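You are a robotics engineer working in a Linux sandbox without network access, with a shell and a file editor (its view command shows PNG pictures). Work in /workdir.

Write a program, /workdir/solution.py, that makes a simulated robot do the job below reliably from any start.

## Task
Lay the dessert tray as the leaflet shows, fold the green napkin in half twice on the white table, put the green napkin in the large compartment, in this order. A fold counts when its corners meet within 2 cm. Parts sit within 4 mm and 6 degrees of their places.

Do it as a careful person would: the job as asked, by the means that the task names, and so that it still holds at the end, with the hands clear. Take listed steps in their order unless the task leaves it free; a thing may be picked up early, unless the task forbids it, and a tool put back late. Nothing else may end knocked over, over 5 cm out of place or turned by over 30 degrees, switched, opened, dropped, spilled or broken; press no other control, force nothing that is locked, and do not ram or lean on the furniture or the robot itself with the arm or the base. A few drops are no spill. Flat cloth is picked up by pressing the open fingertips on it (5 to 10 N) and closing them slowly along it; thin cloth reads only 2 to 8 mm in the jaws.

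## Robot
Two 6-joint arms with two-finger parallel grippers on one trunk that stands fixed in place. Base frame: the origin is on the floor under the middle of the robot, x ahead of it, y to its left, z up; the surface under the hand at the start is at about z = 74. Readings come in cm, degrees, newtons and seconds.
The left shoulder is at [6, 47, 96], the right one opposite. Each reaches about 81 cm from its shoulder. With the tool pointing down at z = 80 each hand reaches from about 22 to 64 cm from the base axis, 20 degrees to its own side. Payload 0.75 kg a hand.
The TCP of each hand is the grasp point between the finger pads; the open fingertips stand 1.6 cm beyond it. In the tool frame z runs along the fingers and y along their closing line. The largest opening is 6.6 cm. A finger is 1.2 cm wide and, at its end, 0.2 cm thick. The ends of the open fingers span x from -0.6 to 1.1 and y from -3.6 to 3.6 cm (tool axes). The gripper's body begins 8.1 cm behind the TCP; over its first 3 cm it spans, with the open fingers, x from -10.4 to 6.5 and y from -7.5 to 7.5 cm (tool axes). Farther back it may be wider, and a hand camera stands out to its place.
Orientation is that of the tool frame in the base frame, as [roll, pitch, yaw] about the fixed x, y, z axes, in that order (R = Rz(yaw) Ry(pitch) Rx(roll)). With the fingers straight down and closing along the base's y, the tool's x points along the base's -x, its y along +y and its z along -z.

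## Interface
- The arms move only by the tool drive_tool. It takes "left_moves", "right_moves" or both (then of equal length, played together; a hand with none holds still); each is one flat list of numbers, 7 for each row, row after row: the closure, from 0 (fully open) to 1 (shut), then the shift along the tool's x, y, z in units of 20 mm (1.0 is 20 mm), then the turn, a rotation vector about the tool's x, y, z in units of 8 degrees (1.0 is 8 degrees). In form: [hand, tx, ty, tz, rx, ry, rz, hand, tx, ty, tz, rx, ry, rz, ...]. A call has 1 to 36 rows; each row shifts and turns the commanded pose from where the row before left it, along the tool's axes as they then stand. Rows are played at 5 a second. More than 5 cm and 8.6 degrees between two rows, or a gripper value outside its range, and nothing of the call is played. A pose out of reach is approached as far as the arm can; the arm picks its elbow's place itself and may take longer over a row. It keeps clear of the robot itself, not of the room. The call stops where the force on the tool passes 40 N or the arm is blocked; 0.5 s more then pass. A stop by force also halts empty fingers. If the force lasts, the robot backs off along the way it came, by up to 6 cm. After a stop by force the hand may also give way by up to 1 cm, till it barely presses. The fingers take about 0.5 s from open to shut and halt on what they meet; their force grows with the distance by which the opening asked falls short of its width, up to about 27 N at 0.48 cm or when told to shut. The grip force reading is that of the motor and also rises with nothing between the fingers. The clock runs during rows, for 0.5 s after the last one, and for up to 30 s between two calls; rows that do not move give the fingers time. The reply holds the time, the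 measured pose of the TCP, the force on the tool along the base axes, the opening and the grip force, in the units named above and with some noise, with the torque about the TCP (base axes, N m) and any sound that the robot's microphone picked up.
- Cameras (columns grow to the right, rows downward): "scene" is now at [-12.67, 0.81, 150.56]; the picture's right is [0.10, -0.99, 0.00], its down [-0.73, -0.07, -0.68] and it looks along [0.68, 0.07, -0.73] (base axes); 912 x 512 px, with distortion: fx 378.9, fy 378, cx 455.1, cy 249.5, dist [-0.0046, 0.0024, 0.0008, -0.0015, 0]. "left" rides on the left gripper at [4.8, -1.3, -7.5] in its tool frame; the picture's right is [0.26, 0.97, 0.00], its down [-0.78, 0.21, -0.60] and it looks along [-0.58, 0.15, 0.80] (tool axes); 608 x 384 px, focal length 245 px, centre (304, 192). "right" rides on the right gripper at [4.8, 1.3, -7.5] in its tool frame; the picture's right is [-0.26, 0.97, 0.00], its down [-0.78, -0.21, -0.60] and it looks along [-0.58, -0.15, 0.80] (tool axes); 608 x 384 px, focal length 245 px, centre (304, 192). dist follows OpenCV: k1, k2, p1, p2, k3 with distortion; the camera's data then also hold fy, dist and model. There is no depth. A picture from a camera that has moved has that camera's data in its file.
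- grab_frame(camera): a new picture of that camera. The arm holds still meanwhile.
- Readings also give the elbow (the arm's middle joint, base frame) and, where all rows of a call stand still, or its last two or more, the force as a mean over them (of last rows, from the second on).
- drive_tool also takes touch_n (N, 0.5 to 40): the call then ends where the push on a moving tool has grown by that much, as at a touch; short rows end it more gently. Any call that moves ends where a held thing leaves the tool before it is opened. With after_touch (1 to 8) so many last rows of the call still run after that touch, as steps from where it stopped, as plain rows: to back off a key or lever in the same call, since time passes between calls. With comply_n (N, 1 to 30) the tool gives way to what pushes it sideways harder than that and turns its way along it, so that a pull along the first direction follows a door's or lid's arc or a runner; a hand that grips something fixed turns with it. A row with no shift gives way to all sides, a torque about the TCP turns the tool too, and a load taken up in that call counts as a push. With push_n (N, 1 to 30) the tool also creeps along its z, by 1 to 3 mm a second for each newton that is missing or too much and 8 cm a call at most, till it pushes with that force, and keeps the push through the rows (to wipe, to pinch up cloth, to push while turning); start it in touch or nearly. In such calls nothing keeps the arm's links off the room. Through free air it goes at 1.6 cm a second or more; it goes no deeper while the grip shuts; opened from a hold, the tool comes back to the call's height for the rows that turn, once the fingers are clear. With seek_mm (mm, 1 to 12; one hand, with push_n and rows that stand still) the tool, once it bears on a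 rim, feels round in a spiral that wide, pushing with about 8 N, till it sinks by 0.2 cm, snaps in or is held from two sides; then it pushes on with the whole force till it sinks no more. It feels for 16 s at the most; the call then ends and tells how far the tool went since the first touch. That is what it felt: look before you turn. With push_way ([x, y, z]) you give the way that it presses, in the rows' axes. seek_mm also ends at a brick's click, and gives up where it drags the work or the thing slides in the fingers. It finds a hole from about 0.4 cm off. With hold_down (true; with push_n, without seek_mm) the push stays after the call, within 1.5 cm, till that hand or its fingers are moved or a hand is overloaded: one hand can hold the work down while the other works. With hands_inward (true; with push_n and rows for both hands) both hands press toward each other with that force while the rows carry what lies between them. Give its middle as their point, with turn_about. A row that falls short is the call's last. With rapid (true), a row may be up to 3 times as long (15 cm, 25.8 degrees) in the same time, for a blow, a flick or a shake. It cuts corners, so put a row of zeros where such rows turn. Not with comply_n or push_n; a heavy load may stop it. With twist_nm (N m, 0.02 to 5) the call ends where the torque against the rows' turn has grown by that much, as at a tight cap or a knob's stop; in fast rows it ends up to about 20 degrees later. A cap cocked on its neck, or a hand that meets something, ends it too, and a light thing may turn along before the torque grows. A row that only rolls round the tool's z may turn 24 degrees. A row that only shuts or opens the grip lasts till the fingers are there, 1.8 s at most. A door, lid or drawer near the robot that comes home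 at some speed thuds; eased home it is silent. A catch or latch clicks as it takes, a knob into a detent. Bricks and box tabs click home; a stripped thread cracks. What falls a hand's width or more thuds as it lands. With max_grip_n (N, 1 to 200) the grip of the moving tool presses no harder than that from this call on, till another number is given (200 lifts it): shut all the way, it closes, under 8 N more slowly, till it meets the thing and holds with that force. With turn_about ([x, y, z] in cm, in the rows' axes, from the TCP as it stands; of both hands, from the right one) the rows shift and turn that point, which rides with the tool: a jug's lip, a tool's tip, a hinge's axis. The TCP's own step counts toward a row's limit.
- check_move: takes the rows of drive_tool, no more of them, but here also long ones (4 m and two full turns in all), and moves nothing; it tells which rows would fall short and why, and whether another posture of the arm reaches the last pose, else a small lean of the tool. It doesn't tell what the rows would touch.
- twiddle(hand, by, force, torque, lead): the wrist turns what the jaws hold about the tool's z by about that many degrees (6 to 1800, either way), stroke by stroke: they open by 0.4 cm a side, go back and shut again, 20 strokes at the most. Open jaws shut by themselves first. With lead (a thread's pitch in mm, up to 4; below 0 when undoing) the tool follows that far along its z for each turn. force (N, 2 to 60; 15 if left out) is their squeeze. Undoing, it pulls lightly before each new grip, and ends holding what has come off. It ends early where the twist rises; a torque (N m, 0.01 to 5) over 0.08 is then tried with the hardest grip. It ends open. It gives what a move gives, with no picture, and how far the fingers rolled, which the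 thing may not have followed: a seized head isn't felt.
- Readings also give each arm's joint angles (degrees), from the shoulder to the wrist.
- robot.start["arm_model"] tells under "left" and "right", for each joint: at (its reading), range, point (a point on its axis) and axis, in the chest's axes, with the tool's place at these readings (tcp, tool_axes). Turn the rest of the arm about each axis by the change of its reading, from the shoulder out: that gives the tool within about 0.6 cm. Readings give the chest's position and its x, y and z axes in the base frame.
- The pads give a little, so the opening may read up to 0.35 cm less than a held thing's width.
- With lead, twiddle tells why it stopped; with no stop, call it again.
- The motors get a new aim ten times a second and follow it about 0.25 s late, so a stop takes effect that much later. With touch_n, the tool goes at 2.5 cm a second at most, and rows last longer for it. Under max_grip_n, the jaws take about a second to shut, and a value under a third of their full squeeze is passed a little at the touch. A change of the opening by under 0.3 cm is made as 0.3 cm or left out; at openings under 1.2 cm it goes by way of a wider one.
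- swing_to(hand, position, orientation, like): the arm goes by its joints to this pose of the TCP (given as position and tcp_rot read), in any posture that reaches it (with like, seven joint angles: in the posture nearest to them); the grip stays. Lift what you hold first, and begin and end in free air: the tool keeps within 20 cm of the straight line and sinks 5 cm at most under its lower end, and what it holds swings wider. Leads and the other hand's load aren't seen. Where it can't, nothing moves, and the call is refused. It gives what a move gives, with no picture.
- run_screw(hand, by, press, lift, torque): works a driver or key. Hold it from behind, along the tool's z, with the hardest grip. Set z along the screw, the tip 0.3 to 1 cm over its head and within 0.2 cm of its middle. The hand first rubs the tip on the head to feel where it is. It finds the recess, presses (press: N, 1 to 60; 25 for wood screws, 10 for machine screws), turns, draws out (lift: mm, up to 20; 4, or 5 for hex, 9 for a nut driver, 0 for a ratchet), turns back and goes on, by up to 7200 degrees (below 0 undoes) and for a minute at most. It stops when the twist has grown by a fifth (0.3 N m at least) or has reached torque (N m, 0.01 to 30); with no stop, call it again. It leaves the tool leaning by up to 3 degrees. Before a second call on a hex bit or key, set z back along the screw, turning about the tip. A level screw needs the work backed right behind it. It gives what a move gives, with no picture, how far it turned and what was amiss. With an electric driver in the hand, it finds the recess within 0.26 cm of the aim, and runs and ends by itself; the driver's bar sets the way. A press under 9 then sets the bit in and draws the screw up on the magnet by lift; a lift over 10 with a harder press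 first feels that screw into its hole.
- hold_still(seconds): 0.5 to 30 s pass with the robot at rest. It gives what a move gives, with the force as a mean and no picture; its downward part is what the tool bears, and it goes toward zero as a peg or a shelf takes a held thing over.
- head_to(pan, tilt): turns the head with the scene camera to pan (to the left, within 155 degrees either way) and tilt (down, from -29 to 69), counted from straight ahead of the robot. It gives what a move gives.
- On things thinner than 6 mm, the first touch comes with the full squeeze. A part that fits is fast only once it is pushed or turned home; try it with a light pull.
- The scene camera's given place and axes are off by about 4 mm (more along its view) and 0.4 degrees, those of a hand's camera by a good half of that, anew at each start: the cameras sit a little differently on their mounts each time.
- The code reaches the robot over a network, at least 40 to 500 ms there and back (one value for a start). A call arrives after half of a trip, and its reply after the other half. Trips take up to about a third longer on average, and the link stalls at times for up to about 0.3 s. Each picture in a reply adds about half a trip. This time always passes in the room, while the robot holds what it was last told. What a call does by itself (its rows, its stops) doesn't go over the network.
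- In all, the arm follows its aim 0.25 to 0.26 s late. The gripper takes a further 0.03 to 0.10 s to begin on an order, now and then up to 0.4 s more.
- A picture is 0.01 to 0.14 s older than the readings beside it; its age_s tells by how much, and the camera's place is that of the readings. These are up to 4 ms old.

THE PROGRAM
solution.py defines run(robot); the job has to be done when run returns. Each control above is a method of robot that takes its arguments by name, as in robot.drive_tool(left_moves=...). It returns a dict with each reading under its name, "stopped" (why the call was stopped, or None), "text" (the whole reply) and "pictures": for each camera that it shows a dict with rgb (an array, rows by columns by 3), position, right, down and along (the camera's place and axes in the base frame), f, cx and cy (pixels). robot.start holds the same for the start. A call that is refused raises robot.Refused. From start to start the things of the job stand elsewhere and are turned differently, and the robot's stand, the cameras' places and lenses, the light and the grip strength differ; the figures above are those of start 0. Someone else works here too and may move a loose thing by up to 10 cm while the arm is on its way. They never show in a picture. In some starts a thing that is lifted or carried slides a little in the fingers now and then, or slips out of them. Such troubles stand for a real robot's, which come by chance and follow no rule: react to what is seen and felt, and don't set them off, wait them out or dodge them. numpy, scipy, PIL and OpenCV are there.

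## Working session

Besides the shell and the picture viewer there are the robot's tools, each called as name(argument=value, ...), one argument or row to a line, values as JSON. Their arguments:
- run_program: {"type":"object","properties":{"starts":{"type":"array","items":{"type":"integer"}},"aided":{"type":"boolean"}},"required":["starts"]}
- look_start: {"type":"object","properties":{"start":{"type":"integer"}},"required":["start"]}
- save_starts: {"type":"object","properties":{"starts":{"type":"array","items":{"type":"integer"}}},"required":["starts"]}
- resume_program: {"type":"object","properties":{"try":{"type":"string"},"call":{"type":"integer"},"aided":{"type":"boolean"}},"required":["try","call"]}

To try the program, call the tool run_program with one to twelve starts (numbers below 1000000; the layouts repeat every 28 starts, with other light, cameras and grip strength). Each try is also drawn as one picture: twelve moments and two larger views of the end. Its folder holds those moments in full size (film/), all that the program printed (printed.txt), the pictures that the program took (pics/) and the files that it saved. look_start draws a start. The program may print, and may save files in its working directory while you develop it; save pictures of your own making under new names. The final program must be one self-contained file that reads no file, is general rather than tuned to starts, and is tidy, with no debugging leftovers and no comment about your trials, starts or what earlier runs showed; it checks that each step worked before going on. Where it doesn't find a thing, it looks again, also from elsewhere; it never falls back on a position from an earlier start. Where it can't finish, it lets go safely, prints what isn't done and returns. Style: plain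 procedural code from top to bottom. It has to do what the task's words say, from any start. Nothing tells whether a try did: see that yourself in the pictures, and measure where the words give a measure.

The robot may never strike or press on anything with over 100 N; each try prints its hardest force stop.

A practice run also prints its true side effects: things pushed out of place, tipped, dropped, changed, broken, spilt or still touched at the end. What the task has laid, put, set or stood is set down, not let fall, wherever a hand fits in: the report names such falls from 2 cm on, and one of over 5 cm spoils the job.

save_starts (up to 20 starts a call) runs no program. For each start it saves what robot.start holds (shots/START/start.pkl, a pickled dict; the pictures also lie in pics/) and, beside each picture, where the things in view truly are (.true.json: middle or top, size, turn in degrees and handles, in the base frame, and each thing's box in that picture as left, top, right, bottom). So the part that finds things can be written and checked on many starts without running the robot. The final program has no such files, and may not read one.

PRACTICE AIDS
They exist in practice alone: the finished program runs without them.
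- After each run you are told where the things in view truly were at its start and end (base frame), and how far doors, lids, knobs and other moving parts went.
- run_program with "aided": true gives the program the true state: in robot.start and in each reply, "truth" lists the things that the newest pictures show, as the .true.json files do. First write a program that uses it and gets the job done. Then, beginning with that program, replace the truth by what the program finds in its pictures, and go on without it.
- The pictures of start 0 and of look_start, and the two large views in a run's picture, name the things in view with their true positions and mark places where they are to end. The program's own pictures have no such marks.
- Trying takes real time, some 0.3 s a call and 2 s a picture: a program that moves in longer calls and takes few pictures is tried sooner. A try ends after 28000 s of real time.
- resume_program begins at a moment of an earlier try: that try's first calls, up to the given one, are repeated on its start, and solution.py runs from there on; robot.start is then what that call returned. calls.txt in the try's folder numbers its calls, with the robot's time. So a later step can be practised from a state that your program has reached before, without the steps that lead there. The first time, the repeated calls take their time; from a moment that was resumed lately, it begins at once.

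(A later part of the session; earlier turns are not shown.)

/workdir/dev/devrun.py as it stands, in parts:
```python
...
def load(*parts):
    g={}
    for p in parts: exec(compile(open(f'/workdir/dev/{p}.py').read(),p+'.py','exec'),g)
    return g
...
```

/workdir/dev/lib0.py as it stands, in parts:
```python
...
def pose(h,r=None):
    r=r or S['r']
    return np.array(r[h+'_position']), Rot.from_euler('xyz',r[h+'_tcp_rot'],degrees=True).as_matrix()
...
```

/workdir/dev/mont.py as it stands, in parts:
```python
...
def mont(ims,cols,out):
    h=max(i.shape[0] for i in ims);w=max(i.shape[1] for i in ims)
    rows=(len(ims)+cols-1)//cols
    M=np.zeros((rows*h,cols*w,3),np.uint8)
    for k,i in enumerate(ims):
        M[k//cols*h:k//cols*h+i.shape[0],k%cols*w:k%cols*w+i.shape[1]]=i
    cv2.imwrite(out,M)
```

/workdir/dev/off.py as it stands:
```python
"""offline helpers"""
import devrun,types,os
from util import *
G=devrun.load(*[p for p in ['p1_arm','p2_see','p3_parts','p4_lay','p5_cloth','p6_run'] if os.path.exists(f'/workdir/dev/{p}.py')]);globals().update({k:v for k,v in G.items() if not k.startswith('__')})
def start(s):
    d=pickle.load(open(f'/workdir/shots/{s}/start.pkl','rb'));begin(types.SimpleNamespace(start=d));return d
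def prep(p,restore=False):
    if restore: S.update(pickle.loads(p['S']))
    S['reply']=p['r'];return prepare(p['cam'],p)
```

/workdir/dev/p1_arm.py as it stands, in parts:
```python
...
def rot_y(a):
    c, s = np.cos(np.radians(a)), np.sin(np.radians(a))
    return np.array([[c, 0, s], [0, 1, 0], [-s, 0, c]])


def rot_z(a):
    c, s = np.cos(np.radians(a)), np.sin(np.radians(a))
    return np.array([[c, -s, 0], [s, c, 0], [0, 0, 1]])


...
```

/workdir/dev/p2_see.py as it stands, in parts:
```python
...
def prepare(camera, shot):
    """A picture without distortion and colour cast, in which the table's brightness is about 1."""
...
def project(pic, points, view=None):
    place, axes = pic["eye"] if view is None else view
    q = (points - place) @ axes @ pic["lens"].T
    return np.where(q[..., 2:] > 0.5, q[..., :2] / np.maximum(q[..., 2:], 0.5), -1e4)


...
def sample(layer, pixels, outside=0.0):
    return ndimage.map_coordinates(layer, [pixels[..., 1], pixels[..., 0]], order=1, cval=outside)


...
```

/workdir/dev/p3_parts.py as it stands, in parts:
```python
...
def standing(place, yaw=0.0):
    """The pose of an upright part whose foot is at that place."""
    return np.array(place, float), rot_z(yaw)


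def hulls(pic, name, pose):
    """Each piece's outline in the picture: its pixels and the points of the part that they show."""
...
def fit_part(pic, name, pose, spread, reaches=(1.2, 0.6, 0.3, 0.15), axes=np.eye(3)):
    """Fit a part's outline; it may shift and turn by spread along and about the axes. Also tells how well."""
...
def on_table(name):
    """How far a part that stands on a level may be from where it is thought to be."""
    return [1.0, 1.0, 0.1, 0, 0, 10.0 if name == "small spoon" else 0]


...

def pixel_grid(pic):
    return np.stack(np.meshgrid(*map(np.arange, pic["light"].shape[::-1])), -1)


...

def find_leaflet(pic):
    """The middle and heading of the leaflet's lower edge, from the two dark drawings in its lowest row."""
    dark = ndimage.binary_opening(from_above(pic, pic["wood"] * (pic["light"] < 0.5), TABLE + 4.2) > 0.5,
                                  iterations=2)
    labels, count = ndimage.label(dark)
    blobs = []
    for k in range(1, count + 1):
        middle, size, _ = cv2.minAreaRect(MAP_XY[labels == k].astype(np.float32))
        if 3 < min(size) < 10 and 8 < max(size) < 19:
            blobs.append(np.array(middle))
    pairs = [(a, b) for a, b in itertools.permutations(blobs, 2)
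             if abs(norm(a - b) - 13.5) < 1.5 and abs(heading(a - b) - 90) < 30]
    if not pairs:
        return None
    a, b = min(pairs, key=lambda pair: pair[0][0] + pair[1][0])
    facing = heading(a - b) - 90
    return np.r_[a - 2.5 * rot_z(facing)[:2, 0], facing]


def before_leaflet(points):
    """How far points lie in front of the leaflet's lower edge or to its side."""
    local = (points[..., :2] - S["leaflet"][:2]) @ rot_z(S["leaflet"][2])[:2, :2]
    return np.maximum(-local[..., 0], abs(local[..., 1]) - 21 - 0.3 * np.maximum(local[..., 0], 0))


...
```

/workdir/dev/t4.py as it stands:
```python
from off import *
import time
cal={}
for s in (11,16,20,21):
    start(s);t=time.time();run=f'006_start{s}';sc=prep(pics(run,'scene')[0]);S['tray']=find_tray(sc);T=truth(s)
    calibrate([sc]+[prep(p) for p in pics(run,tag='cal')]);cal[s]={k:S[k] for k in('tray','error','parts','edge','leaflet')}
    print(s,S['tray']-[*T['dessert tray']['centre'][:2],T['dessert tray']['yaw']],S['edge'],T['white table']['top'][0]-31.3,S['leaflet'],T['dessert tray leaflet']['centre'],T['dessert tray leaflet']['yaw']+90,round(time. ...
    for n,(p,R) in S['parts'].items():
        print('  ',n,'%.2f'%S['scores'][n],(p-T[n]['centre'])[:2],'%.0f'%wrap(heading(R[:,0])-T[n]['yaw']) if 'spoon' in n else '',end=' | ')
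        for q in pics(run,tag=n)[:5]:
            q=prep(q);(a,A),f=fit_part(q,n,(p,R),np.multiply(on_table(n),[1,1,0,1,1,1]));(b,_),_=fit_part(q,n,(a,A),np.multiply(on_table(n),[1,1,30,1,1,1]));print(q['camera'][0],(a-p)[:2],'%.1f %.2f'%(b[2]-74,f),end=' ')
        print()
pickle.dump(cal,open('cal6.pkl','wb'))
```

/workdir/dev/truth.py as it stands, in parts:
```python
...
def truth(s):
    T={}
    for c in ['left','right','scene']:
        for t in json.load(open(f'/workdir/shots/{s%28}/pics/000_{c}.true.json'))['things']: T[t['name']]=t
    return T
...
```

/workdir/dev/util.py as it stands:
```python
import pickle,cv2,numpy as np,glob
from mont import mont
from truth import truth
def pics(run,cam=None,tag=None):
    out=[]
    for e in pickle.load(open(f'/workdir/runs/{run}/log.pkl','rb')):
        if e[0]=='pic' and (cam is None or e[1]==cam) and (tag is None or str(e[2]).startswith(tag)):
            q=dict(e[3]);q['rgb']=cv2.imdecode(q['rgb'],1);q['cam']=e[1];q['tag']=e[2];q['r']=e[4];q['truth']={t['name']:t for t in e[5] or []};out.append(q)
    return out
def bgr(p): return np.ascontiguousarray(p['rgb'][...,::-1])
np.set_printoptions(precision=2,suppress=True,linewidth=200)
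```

View /workdir/dev/a.png

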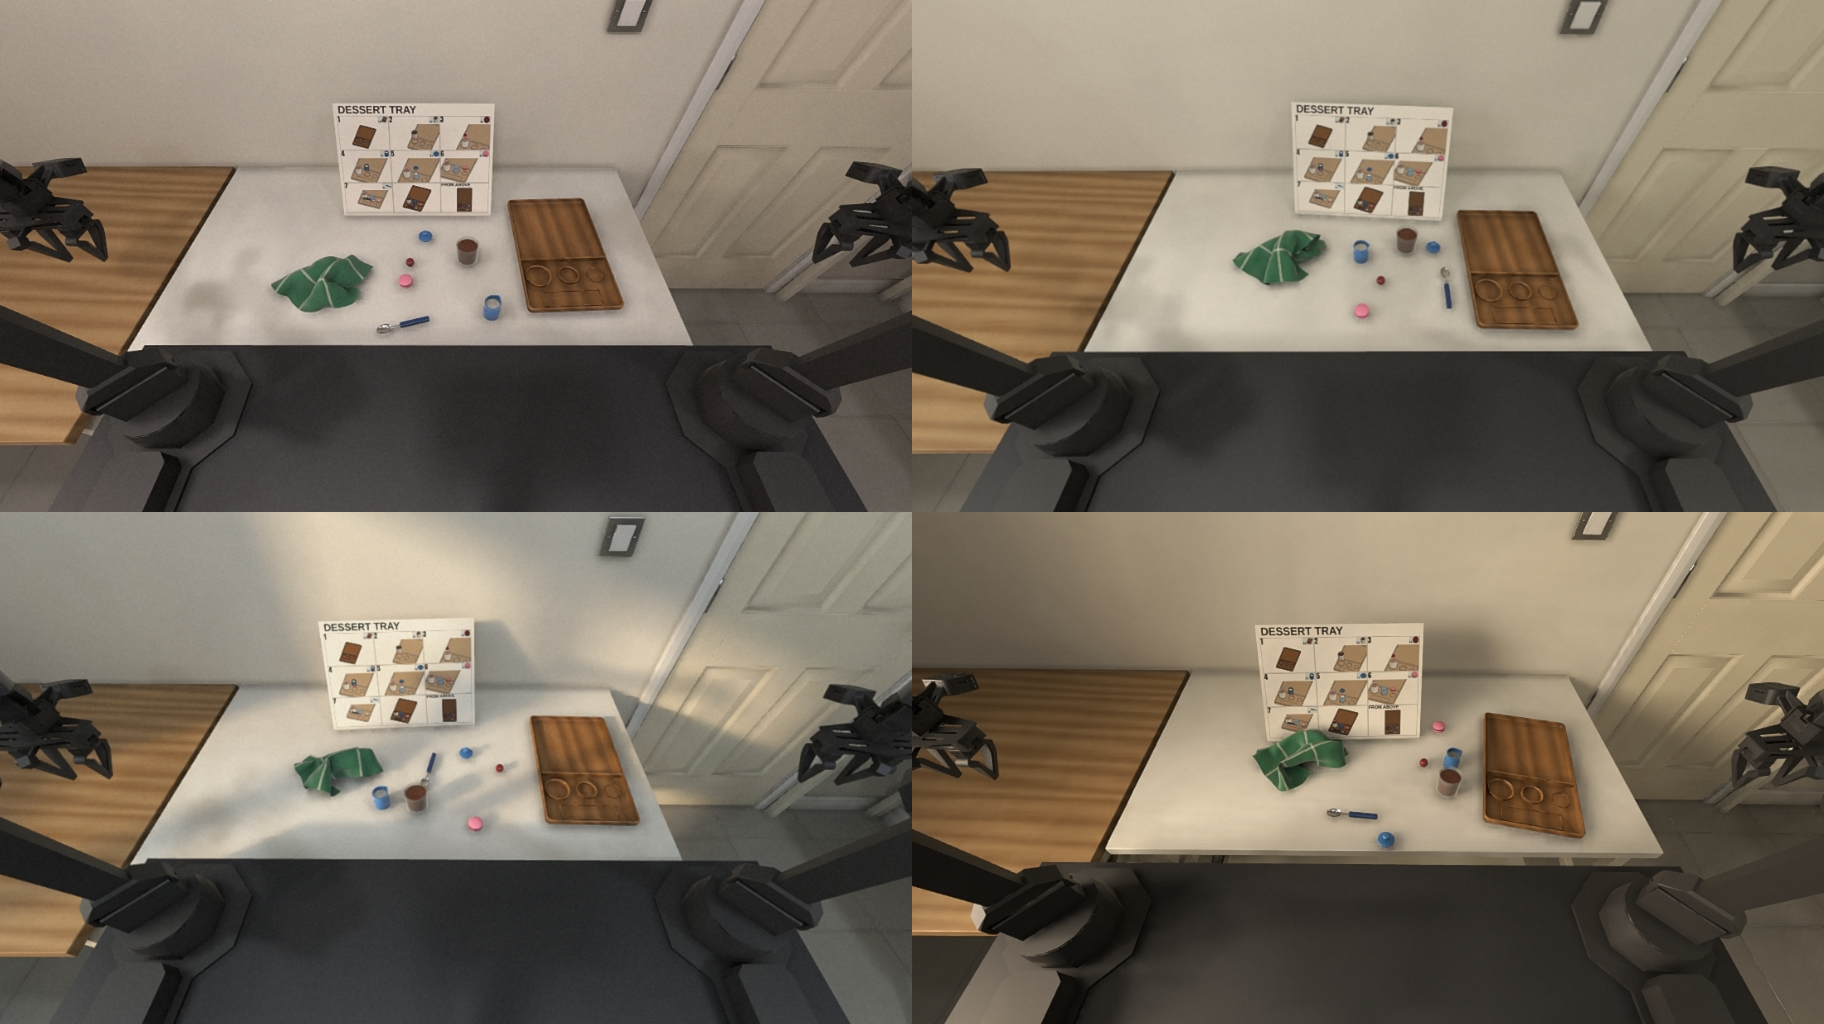

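```bash
cd /workdir/dev; cat > t5.py <<'E'
from off import *
ims=[]
def rect(sc,lf,k=7):
    Z=rot_z(lf['yaw']+90);c0=at(lf['centre'],74)
    t,y=np.mgrid[32:-2:-1/k,23:-23:-1/k]
    P=c0+np.stack([-9.65+t*np.sin(np.radians(28)),y,t*np.cos(np.radians(28))],-1)@Z.T
    q=project(sc,P)
    return np.uint8(np.clip(np.dstack([sample(sc['rgb'][...,c],q) for c in (2,1,0)])*210,0,255))
for s in range(28):
    d=start(s);sc=prepare('scene',d['pictures']['scene']);T=truth(s)
    if s in (11,16,20,21): sc=prep(pics(f'006_start{s}','scene')[0])
    ims.append(rect(sc,T['dessert tray leaflet']))
mont(ims,6,'a.png')
E
python t5.py
```

```text
Traceback (most recent call last):
  File "/workdir/dev/t5.py", line 12, in <module>
    ims.append(rect(sc,T['dessert tray leaflet']))
                       ~^^^^^^^^^^^^^^^^^^^^^^^^
KeyError: 'dessert tray leaflet'
```

View /workdir/dev/a.png

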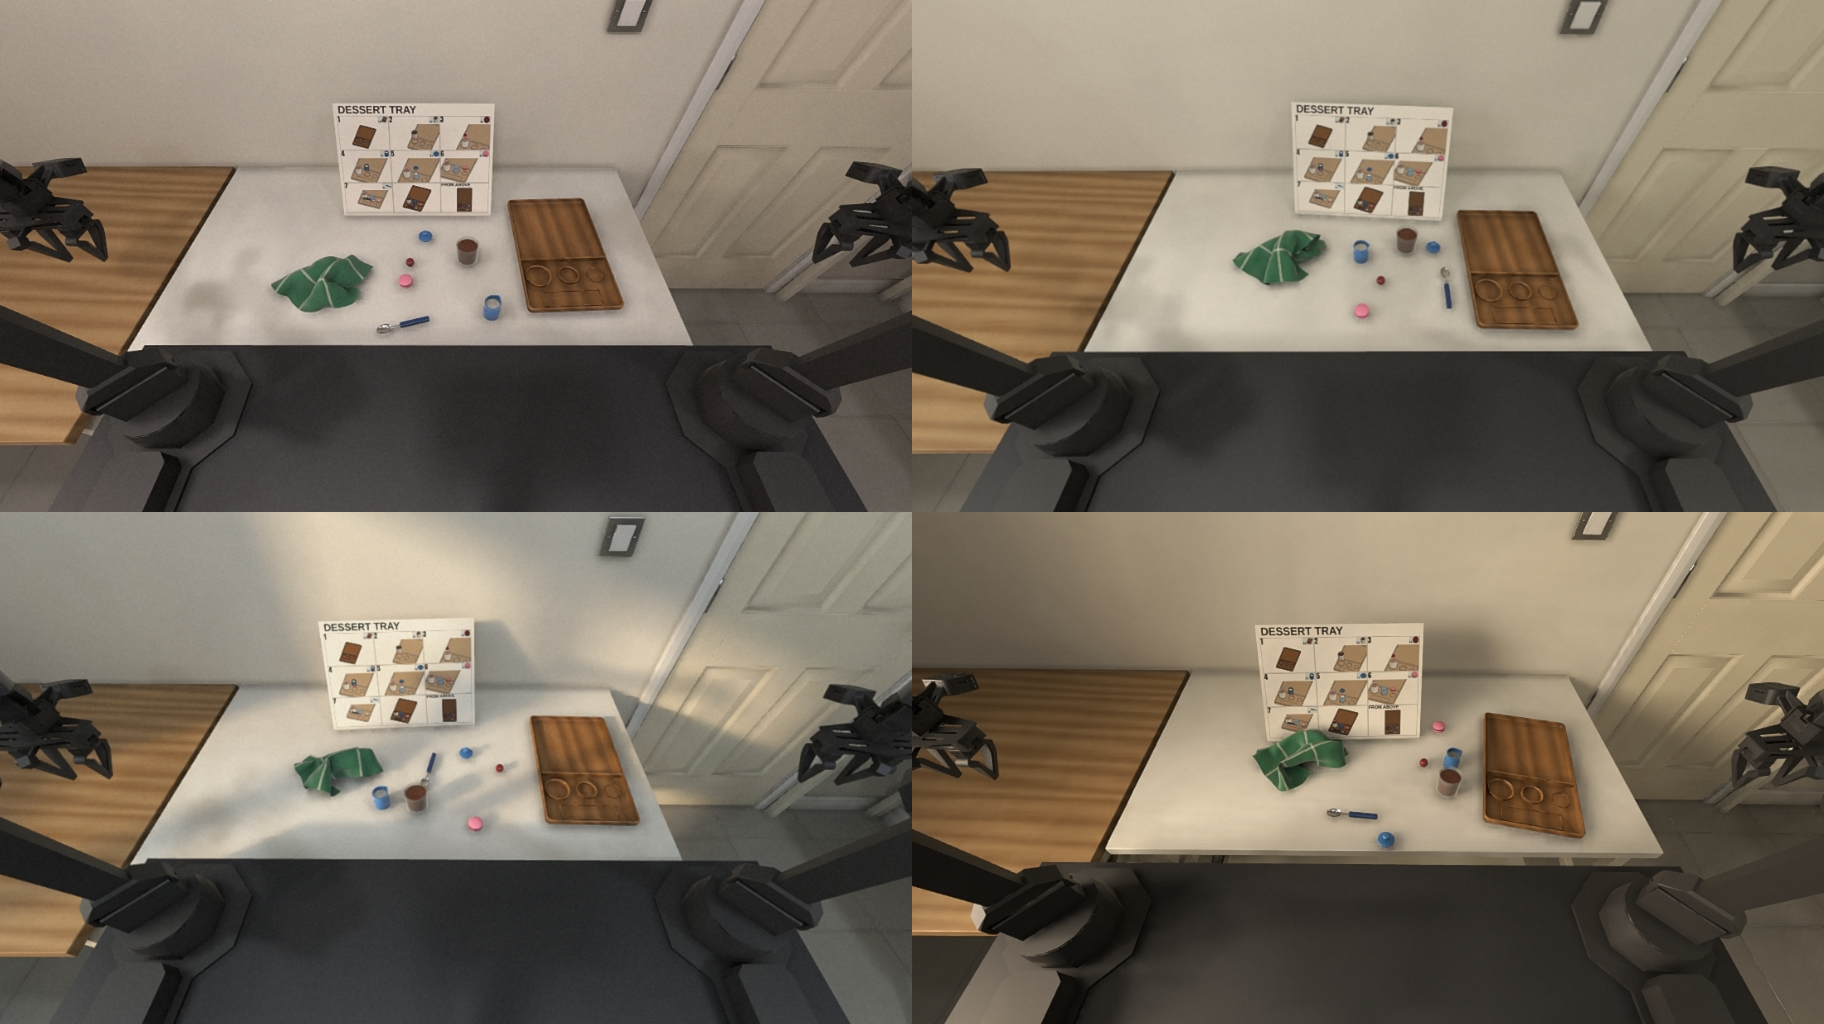

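```bash
cd /workdir/dev; sed -i "s/    ims.append(rect(sc,T\['dessert tray leaflet'\]))/    if 'dessert tray leaflet' in T: ims.append(cv2.putText(rect(sc,T['dessert tray leaflet']).copy(),str(s),(5,20),0,.6,(0,0,255),2))/" t5.py; python t5.py
```

```text
(no output)
```

View /workdir/dev/a.png

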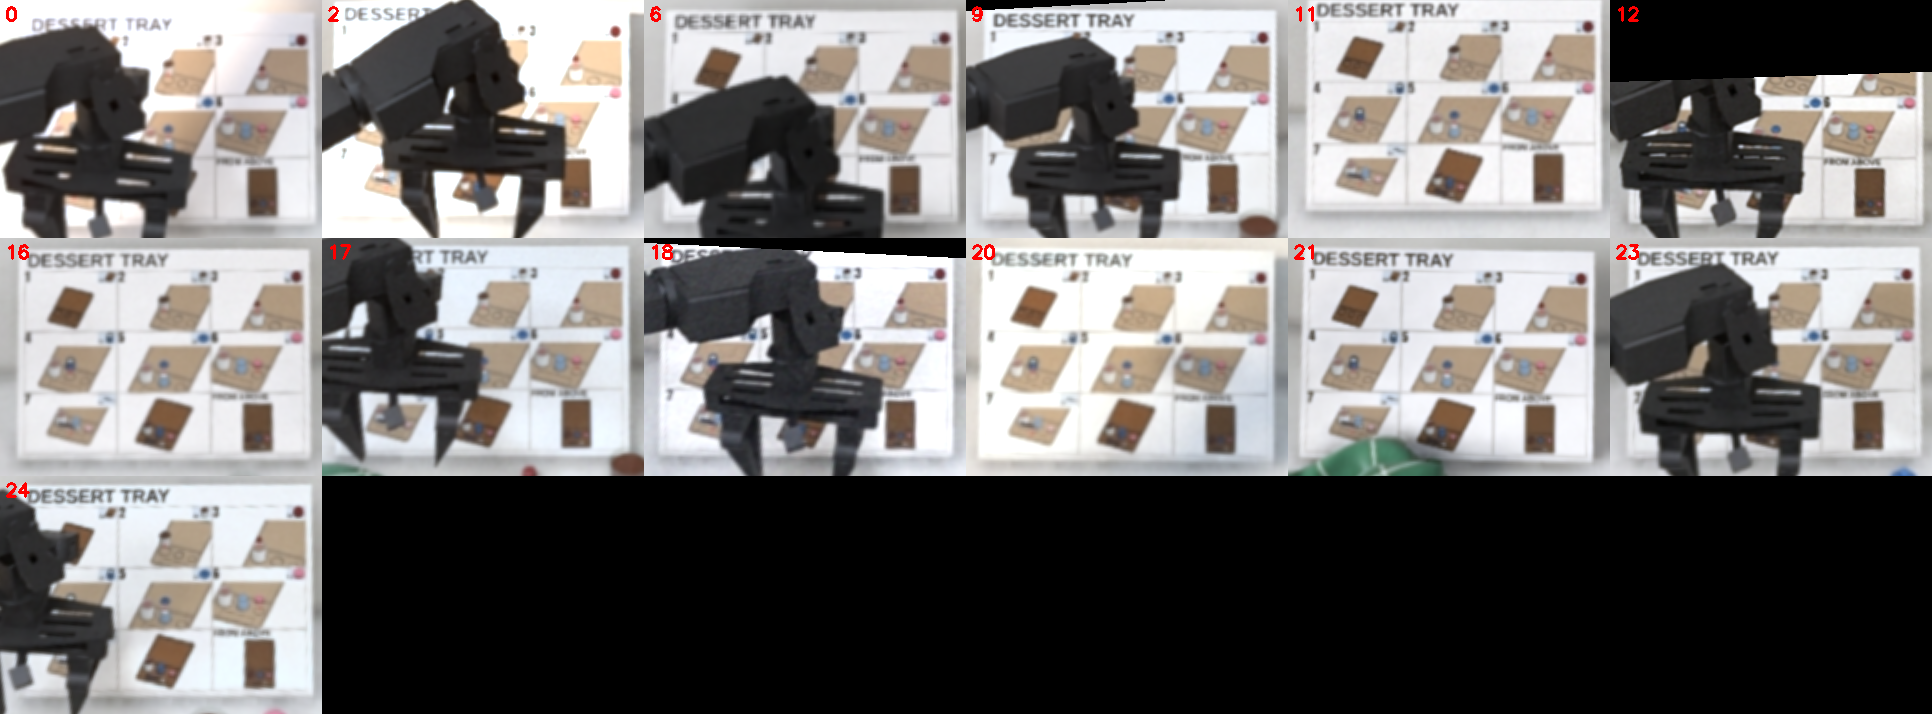

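```bash
cd /workdir/dev; python - <<'E'
s=open('p3_parts.py').read()
a=s.index('def find_leaflet');b=s.index('def before_leaflet')
s=s[:a]+'''def find_leaflet(pic):
    """The middle and heading of the leaflet's lower edge, from the pattern of its brown drawings."""
    ink = np.clip(pic["warm"], 0, 0.8) - np.log(pic["light"] + 0.06) * (pic["warm"] > 0.2)
    size = pic["lens"][0, 0] / 110
    spots = cv2.GaussianBlur(ink, (0, 0), 1.5 * size) - cv2.GaussianBlur(ink, (0, 0), 5 * size)
    feet = np.stack(np.mgrid[48:88:0.5, -30:50:0.5, TABLE:TABLE + 1], -1).reshape(-1, 1, 3)
    best = 0.2, None
    for facing in range(-24, 25):
        seen = sample(spots, project(pic, feet + DRAWINGS @ (rot_z(facing) @ rot_y(28)).T))
        scores = seen[:, :3].min(1) / 2 + seen.mean(1)
        if scores.max() > best[0]:
            best = scores.max(), at(feet[scores.argmax(), 0], facing)
    S["ls"] = best[0]
    return best[1]


'''+s[b:]
s=s.replace('''def pixel_grid(pic):''','''# The leaflet's drawings, the three dark ones first, from the middle of its lower edge.
DRAWINGS = np.array([(0, 13.4, 22.4), (0, -0.3, 5.3), (0, -13.2, 4.9), (0, -2.5, 22), (0, -16, 21.7),
                     (0, 12.7, 13.4), (0, -0.4, 13.3), (0, -11.7, 13.7), (0, 12.2, 5.4)])


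def pixel_grid(pic):''')
open('p3_parts.py','w').write(s)
E
sed -i "s/T\['dessert tray leaflet'\]\['centre'\],/np.array(T['dessert tray leaflet']['centre'])-9.65*rot_z(T['dessert tray leaflet']['yaw']+90)[:,0],S['ls'],/" t4.py; python t4.py
```

```text
11 [0.13 0.68 0.4 ] 21.75 21.2 [62.5 12.   2. ] [61.55 11.6  87.3 ] 0.7485095 0.0 7
   mousse glass 0.71 [-0.26  0.57]  | r [-0.08 -0.23] -0.5 0.44 r [-0.14 -0.77] -0.4 0.59 r [-0.5   0.09] -0.4 0.62 
   jug lid 0.87 [-0.4  0.6]  | l [0.09 0.  ] -0.2 1.00 l [-0.03  0.11] -0.4 0.89 l [-0.05  0.05] -0.4 0.82 
   cherry 0.56 [-0.51  0.47]  | l [-0.04  0.07] -0.5 0.83 l [-0.04  0.12] -0.1 1.00 l [-0.06  0.08] -0.1 1.00 
   macaron 0.89 [-0.39  0.51]  | l [-0.12  0.03] -0.2 0.90 l [-0.11  0.14] 0.1 0.88 
   small spoon 0.71 [-0.5   0.31] 1 | l [-0.   -0.08] -0.6 0.73 
16 [ 0.34 -0.14 -0.19] 22.25 21.2 [63.5 -0.5 -3. ] [62.67  0.17 87.3 ] 0.7389715 -4.0 7
   mousse glass 0.74 [ 0.26 -0.1 ]  | r [-0.19 -0.17] -0.3 0.44 r [-0.16 -0.42] -0.2 0.80 r [-0.45  0.04] -0.1 0.72 
   cream jug 0.66 [ 0.14 -0.02]  | l [-0.13 -0.01] -0.3 0.79 l [ 0.11 -0.07] -0.3 0.76 
   jug lid 0.83 [ 0.2  -0.02]  | r [ 0.09 -0.1 ] -0.1 0.98 r [ 0.06 -0.05] -0.5 0.77 r [ 0.05 -0.09] -0.2 0.83 
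   macaron 0.83 [ 0.28 -0.12]  | r [ 0.05 -0.07] -0.0 0.88 r [-0.    0.06] 0.1 0.83 l [-0.03  0.07] -0.2 0.90 l [0.01 0.12] 0.1 0.92 
   small spoon 0.59 [ 0.34 -0.09] 0 | r [-0.01 -0.01] -1.5 0.54 r [ 0.   -0.01] -0.0 0.94 
20 [-0.09  0.51  0.17] 22.0 21.2 [64.5 15.   5. ] [63.97 14.93 87.3 ] 0.7301271 4.0 7
   mousse glass 0.63 [-0.24  0.34]  | l [-0.38  0.27] -0.4 0.42 l [-0.18  0.6 ] -0.2 0.67 
   cream jug 0.88 [-0.38  0.37]  | l [-0.29  0.13] -0.1 0.70 l [-0.14  0.14] -0.2 0.77 
   jug lid 0.89 [-0.39  0.41]  | 
   cherry 0.56 [-0.33  0.41]  | r [ 0.08 -0.  ] -0.4 0.94 r [ 0.04 -0.03] -0.1 0.96 r [ 0.04 -0.07] -0.1 1.00 
   macaron 0.88 [-0.31  0.23]  | r [0.03 0.05] -0.5 0.75 r [ 0.02 -0.04] 0.1 0.94 l [-0.03  0.25] -0.6 0.77 l [0.07 0.43] 0.1 0.92 
   small spoon 0.55 [-0.49  0.37] 0 | l [0.03 0.05] -0.8 0.88 l [-0.14  0.04] -0.6 0.81 l [-0.03  0.14] -0.2 0.96 
21 [ 0.66  0.2  -0.28] 26.0 26.2 [60.   5.5  2. ] [58.46  5.79 87.3 ] 0.7582513 3.0 8
   mousse glass 0.53 [0.56 0.39]  | r [-0.19 -0.35] -0.4 0.48 r [-0.12 -0.65] -0.4 0.71 r [-0.49 -0.18] -0.2 0.49 
   cream jug 0.79 [0.59 0.24]  | r [-0.15 -0.06] 0.2 0.57 r [-0.16 -0.21] -0.3 0.65 r [-0.36 -0.13] -0.4 0.47 
   jug lid 0.95 [ 0.75 -0.  ]  | r [-0.27 -0.18] -0.4 0.64 l [-0.01  0.16] -0.3 0.98 
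   cherry 0.60 [0.64 0.23]  | r [-0.08  0.02] -0.5 0.96 r [-0.03  0.05] -0.2 0.94 r [-0.18 -0.08] -0.1 1.00 
   macaron 0.86 [0.51 0.24]  | 
   small spoon 0.70 [0.7  0.16] 1 | r [-0.35 -0.08] -0.5 0.96 r [-0.31 -0.01] -0.5 0.62 l [-0.1   0.04] -0.4 0.92 l [-0.03  0.04] -0.4 0.96 
```

```bash
cd /workdir/dev; cat > t6.py <<'E'
from off import *
import sys
cal=pickle.load(open('cal6.pkl','rb'))
def crop(q,raw,n,pose,size=230,draw=True):
    c=pose[0]+[0,0,PARTS[n]['height']/2];px=project(q,c[None])[0];r=(max(PARTS[n]['radius'],PARTS[n]['height']/2)*1.7 if 'spoon' not in n else 8)*q['lens'][0,0]/((c-q['eye'][0])@q['eye'][1][:,2])
    k=size/(2*r);M=np.float32([[k,0,size/2-k*px[0]],[0,k,size/2-k*px[1]]]);im=cv2.warpAffine(np.uint8(np.clip(q['rgb'][...,::-1]*210,0,255)),M,(size,size),flags=cv2.INTER_CUBIC)
    if draw:
      for h,_ in hulls(q,n,pose): cv2.polylines(im,[np.int32((h*k+M[:,2])*8)],True,(0,255,0),1,cv2.LINE_AA,3)
    return im
if __name__=='__main__':
  ims=[]
  for n in sys.argv[1:]:
   for s in (11,16,20,21):
    start(s);S.update(cal[s]);run=f'006_start{s}';T=truth(s);off=at(S['tray'],0)-at(T['dessert tray']['centre'],0)
    for raw in pics(run,tag=n)[:3]:
        q=prep(raw);pose=standing(at(T[n]['centre'],74)+off,T[n]['yaw'])
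        if n!='mousse glass': pose,f=fit_part(q,n,pose,np.multiply(on_table(n),[1,1,0,1,1,1]))
        ims.append(crop(q,raw,n,pose))
  mont(ims,8,'a.png')
E
python t6.py 'mousse glass' 'cream jug' 'jug lid' 'small spoon'
```

```text
(no output)
```

View /workdir/dev/a.png

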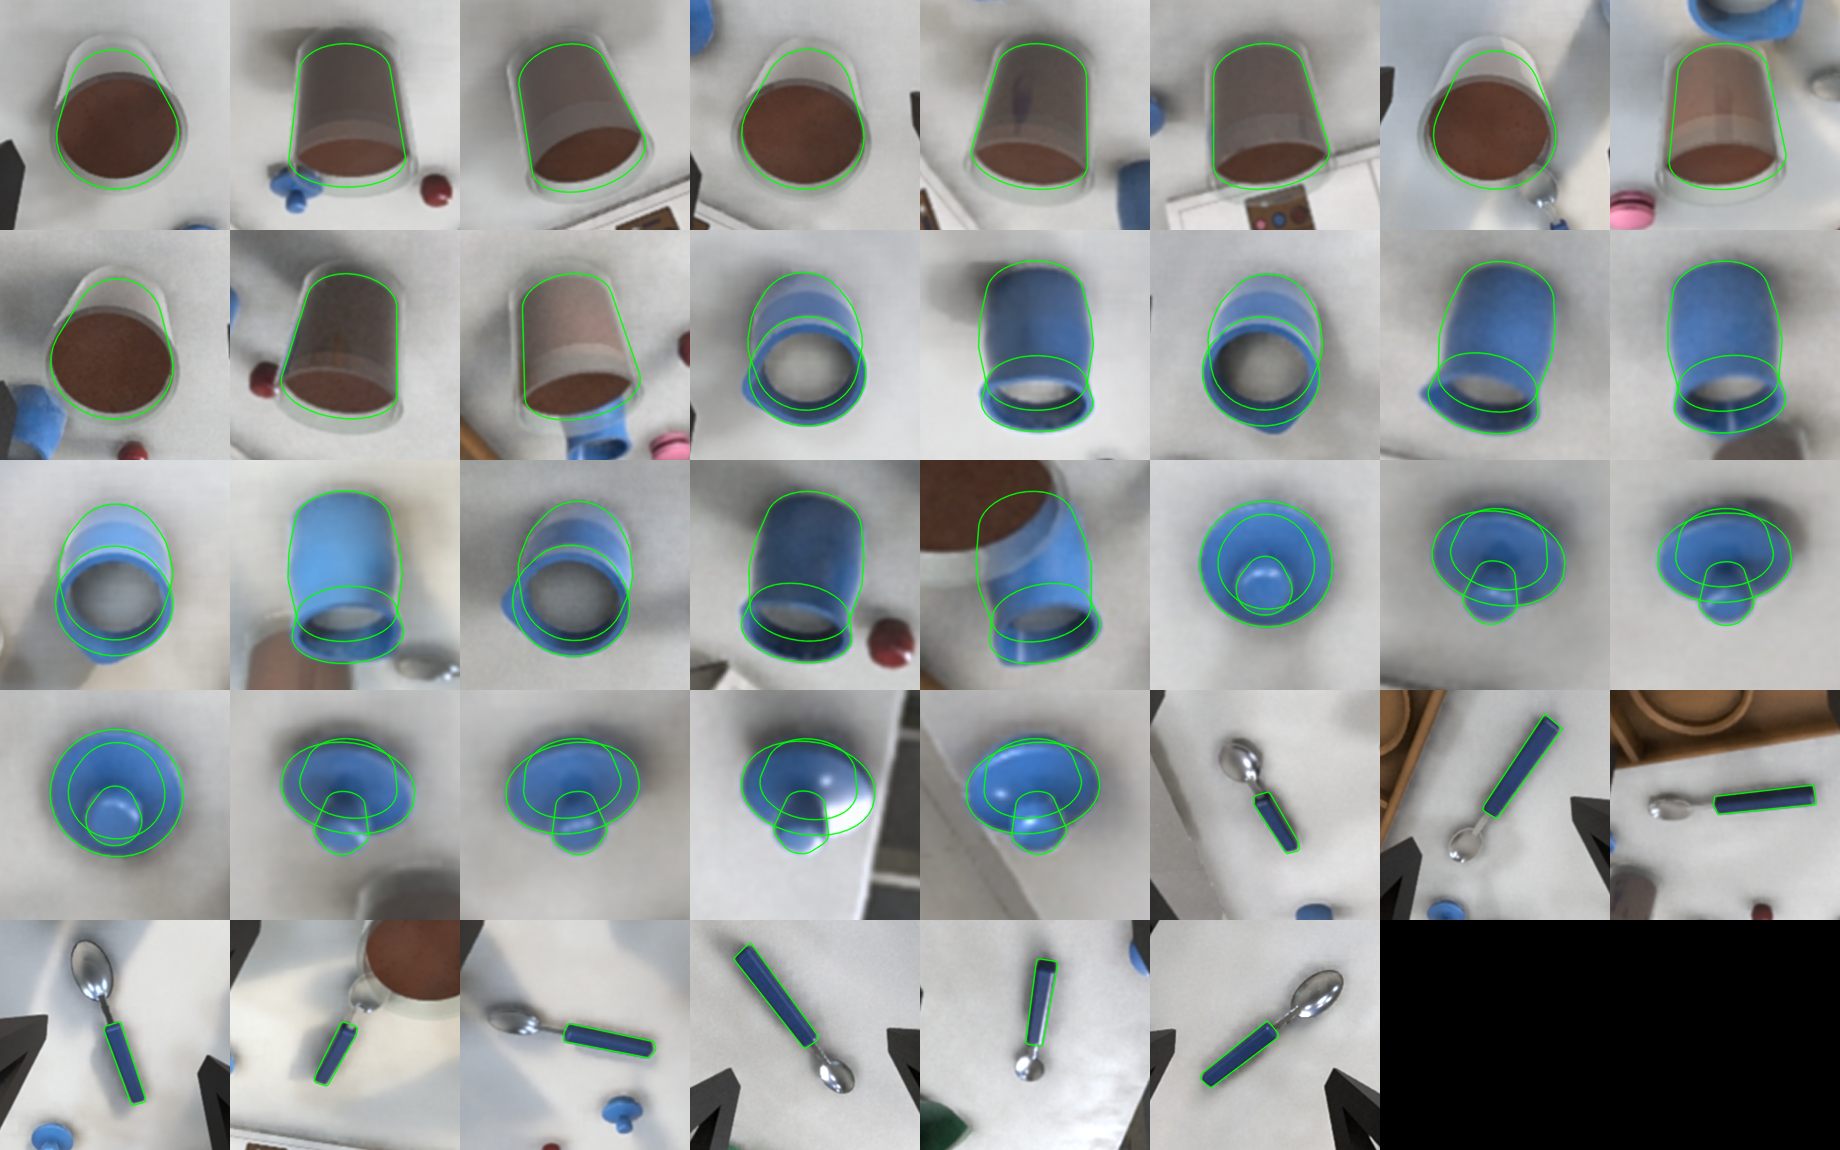

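```bash
cd /workdir/dev; cat > t7.py <<'E'
from off import *
import json
st={n:[] for n in list(PARTS)+['tray','table']}
ims=[]
for s in range(28):
    d=start(s)
    for c in ('scene','left','right'):
        pic=prepare(c,d['pictures'][c])
        for t in json.load(open(f'/workdir/shots/{s}/pics/000_{c}.true.json'))['things']:
            n=t['name']
            if n in PARTS:
                l,tp,r,b=t['box'];sl=np.s_[max(tp,0):b,max(l,0):r]
                if min(r-l,b-tp)<7: continue
                w,ro,li=pic['warm'][sl].ravel(),pic['rosy'][sl].ravel(),pic['light'][sl].ravel()
                key={'blue':-w,'brown':w+ro,'red':ro,'pink':ro}[PARTS[n]['colour']]
                k=key>=np.quantile(key,.9 if 'spoon' in n else .75)
                st[n].append([c=='scene',np.median(w[k]),np.median(ro[k]),np.median(li[k]),np.median(w[k]/ro[k])])
            if n=='dessert tray':
                P=at(t['centre'],74.5)+np.array([[u,v,0] for u in range(-7,8) for v in range(-13,14)])@rot_z(t['yaw']).T
                q=project(pic,P);k=sample(pic['warm'],q)>.15
                if k.sum()>50: st['tray'].append([c=='scene',np.median(sample(pic['warm'],q[k])),np.quantile(sample(pic['rosy'],q[k]),.9),np.median(sample(pic['light'],q[k])),0])
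for n,v in st.items():
    if not v: continue
    v=np.array(v)
    for sc in (1,0): print(n,sc,(v[:,0]==sc).sum(),*[np.quantile(v[v[:,0]==sc,k],[0,.1,.5,.9,1]) for k in (1,2,3,4)])
E
python t7.py 2>/dev/null
```

```text
(no output)
```

```bash
cd /workdir/dev; python t7.py 2>&1 | tail -5; cat ../shots/0/pics/000_left.true.json | head -c 900
```

```text
Traceback (most recent call last):
  File "/workdir/dev/t7.py", line 12, in <module>
    l,tp,r,b=t['box'];sl=np.s_[max(tp,0):b,max(l,0):r]
             ~^^^^^^^
KeyError: 'box'
{"time_s": 0.0, "things": [{"name": "dessert tray", "centre": [49.9, -26.4, 75.0], "size": [22.6, 37.0, 2.0], "yaw": -95.0, "tilt": 0, "foot_top_z": [74.0, 76.0], "box": [0, 0, 89, 227]}, {"name": "mousse glass", "centre": [43.3, 8.3, 77.2], "size": [5.6, 5.6, 6.4], "yaw": 62.0, "tilt": 0, "foot_top_z": [74.0, 80.4], "box": [211, 104, 252, 161]}, {"name": "cherry", "centre": [34.7, 3.6, 75.0], "size": [2.3, 2.3, 2.0], "yaw": -52.0, "tilt": 0, "foot_top_z": [74.0, 76.0], "box": [186, 39, 207, 61]}, {"name": "cream jug", "centre": [46.9, -6.0, 76.5], "size": [4.2, 4.2, 5.0], "yaw": -125.0, "tilt": 0, "foot_top_z": [74.0, 79.0], "box": [93, 111, 146, 130]}, {"name": "jug lid", "centre": [55.7, -5.9, 75.3], "size": [3.8, 3.8, 2.7], "yaw": -72.0, "tilt": 0, "foot_top_z": [74.0, 76.7]}, {"name": "macaron", "centre": [55.5, 1.4, 75.0], "size": [3.4, 3.4, 2.0], "yaw": -144.0, "tilt": 0, "foot_to
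```

```bash
cd /workdir/dev; sed -i "s/if n in PARTS:/if n in PARTS and 'box' in t:/" t7.py; python t7.py 2>&1 | tail -15
```

```text
mousse glass 1 28 [0.1  0.43 0.48 0.51 0.63] [0.08 0.14 0.16 0.18 0.19] [0.3  0.32 0.34 0.38 0.42] [1.35 2.48 2.9  3.28 3.81]
mousse glass 0 41 [0.04 0.1  0.46 0.53 0.61] [0.02 0.04 0.17 0.19 0.21] [0.21 0.27 0.32 0.37 0.44] [1.36 2.1  2.71 3.4  4.56]
cherry 1 28 [0.39 0.48 0.53 0.59 0.66] [0.47 0.53 0.58 0.64 0.68] [0.34 0.35 0.39 0.43 0.46] [0.77 0.88 0.93 0.98 1.02]
cherry 0 29 [0.46 0.49 0.65 0.79 0.84] [0.46 0.53 0.67 0.85 0.9 ] [0.24 0.3  0.33 0.39 0.45] [0.84 0.88 0.94 1.   1.07]
cream jug 1 28 [-0.78 -0.76 -0.68 -0.62 -0.59] [-0.05 -0.    0.02  0.05  0.05] [0.43 0.48 0.55 0.6  0.73] [-28.41 -24.98 -16.09  13.25  28.09]
cream jug 0 37 [-0.86 -0.72 -0.55 -0.47 -0.2 ] [-0.06  0.    0.03  0.06  0.07] [0.4  0.46 0.51 0.57 0.63] [-26.71 -20.17 -12.35   3.13  28.8 ]
jug lid 1 27 [-0.92 -0.9  -0.84 -0.81 -0.8 ] [-0.07 -0.05 -0.02 -0.01  0.  ] [0.45 0.47 0.51 0.57 0.67] [-20.43  15.21  29.65  52.09  67.78]
jug lid 0 29 [-0.88 -0.86 -0.82 -0.75 -0.73] [-0.06 -0.05 -0.03  0.    0.  ] [0.41 0.44 0.49 0.54 0.6 ] [-27.14  -1.4   24.18  38.13  41.18]
macaron 1 28 [0.17 0.22 0.24 0.28 0.3 ] [0.55 0.62 0.66 0.69 0.69] [0.67 0.77 0.82 0.89 0.95] [0.3  0.34 0.37 0.42 0.47]
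macaron 0 39 [0.17 0.25 0.27 0.29 0.3 ] [0.51 0.62 0.67 0.68 0.7 ] [0.6  0.68 0.75 0.79 0.92] [0.33 0.38 0.41 0.44 0.45]
small spoon 1 28 [-0.72 -0.64 -0.56 -0.47 -0.46] [0.13 0.14 0.16 0.18 0.21] [0.28 0.32 0.36 0.4  0.47] [-5.13 -3.81 -3.39 -2.9  -2.63]
small spoon 0 42 [-0.77 -0.75 -0.64 -0.15 -0.03] [0.01 0.05 0.15 0.17 0.18] [0.24 0.28 0.32 0.86 1.32] [-5.27 -4.99 -3.99 -2.7  -1.56]
tray 1 28 [0.58 0.61 0.63 0.69 0.78] [-0.08 -0.06 -0.04 -0.03 -0.  ] [0.36 0.39 0.46 0.49 0.62] [0. 0. 0. 0. 0.]
tray 0 38 [0.57 0.61 0.65 0.68 0.71] [-0.06 -0.05 -0.04 -0.02  0.  ] [0.32 0.33 0.43 0.48 0.55] [0. 0. 0. 0. 0.]
```

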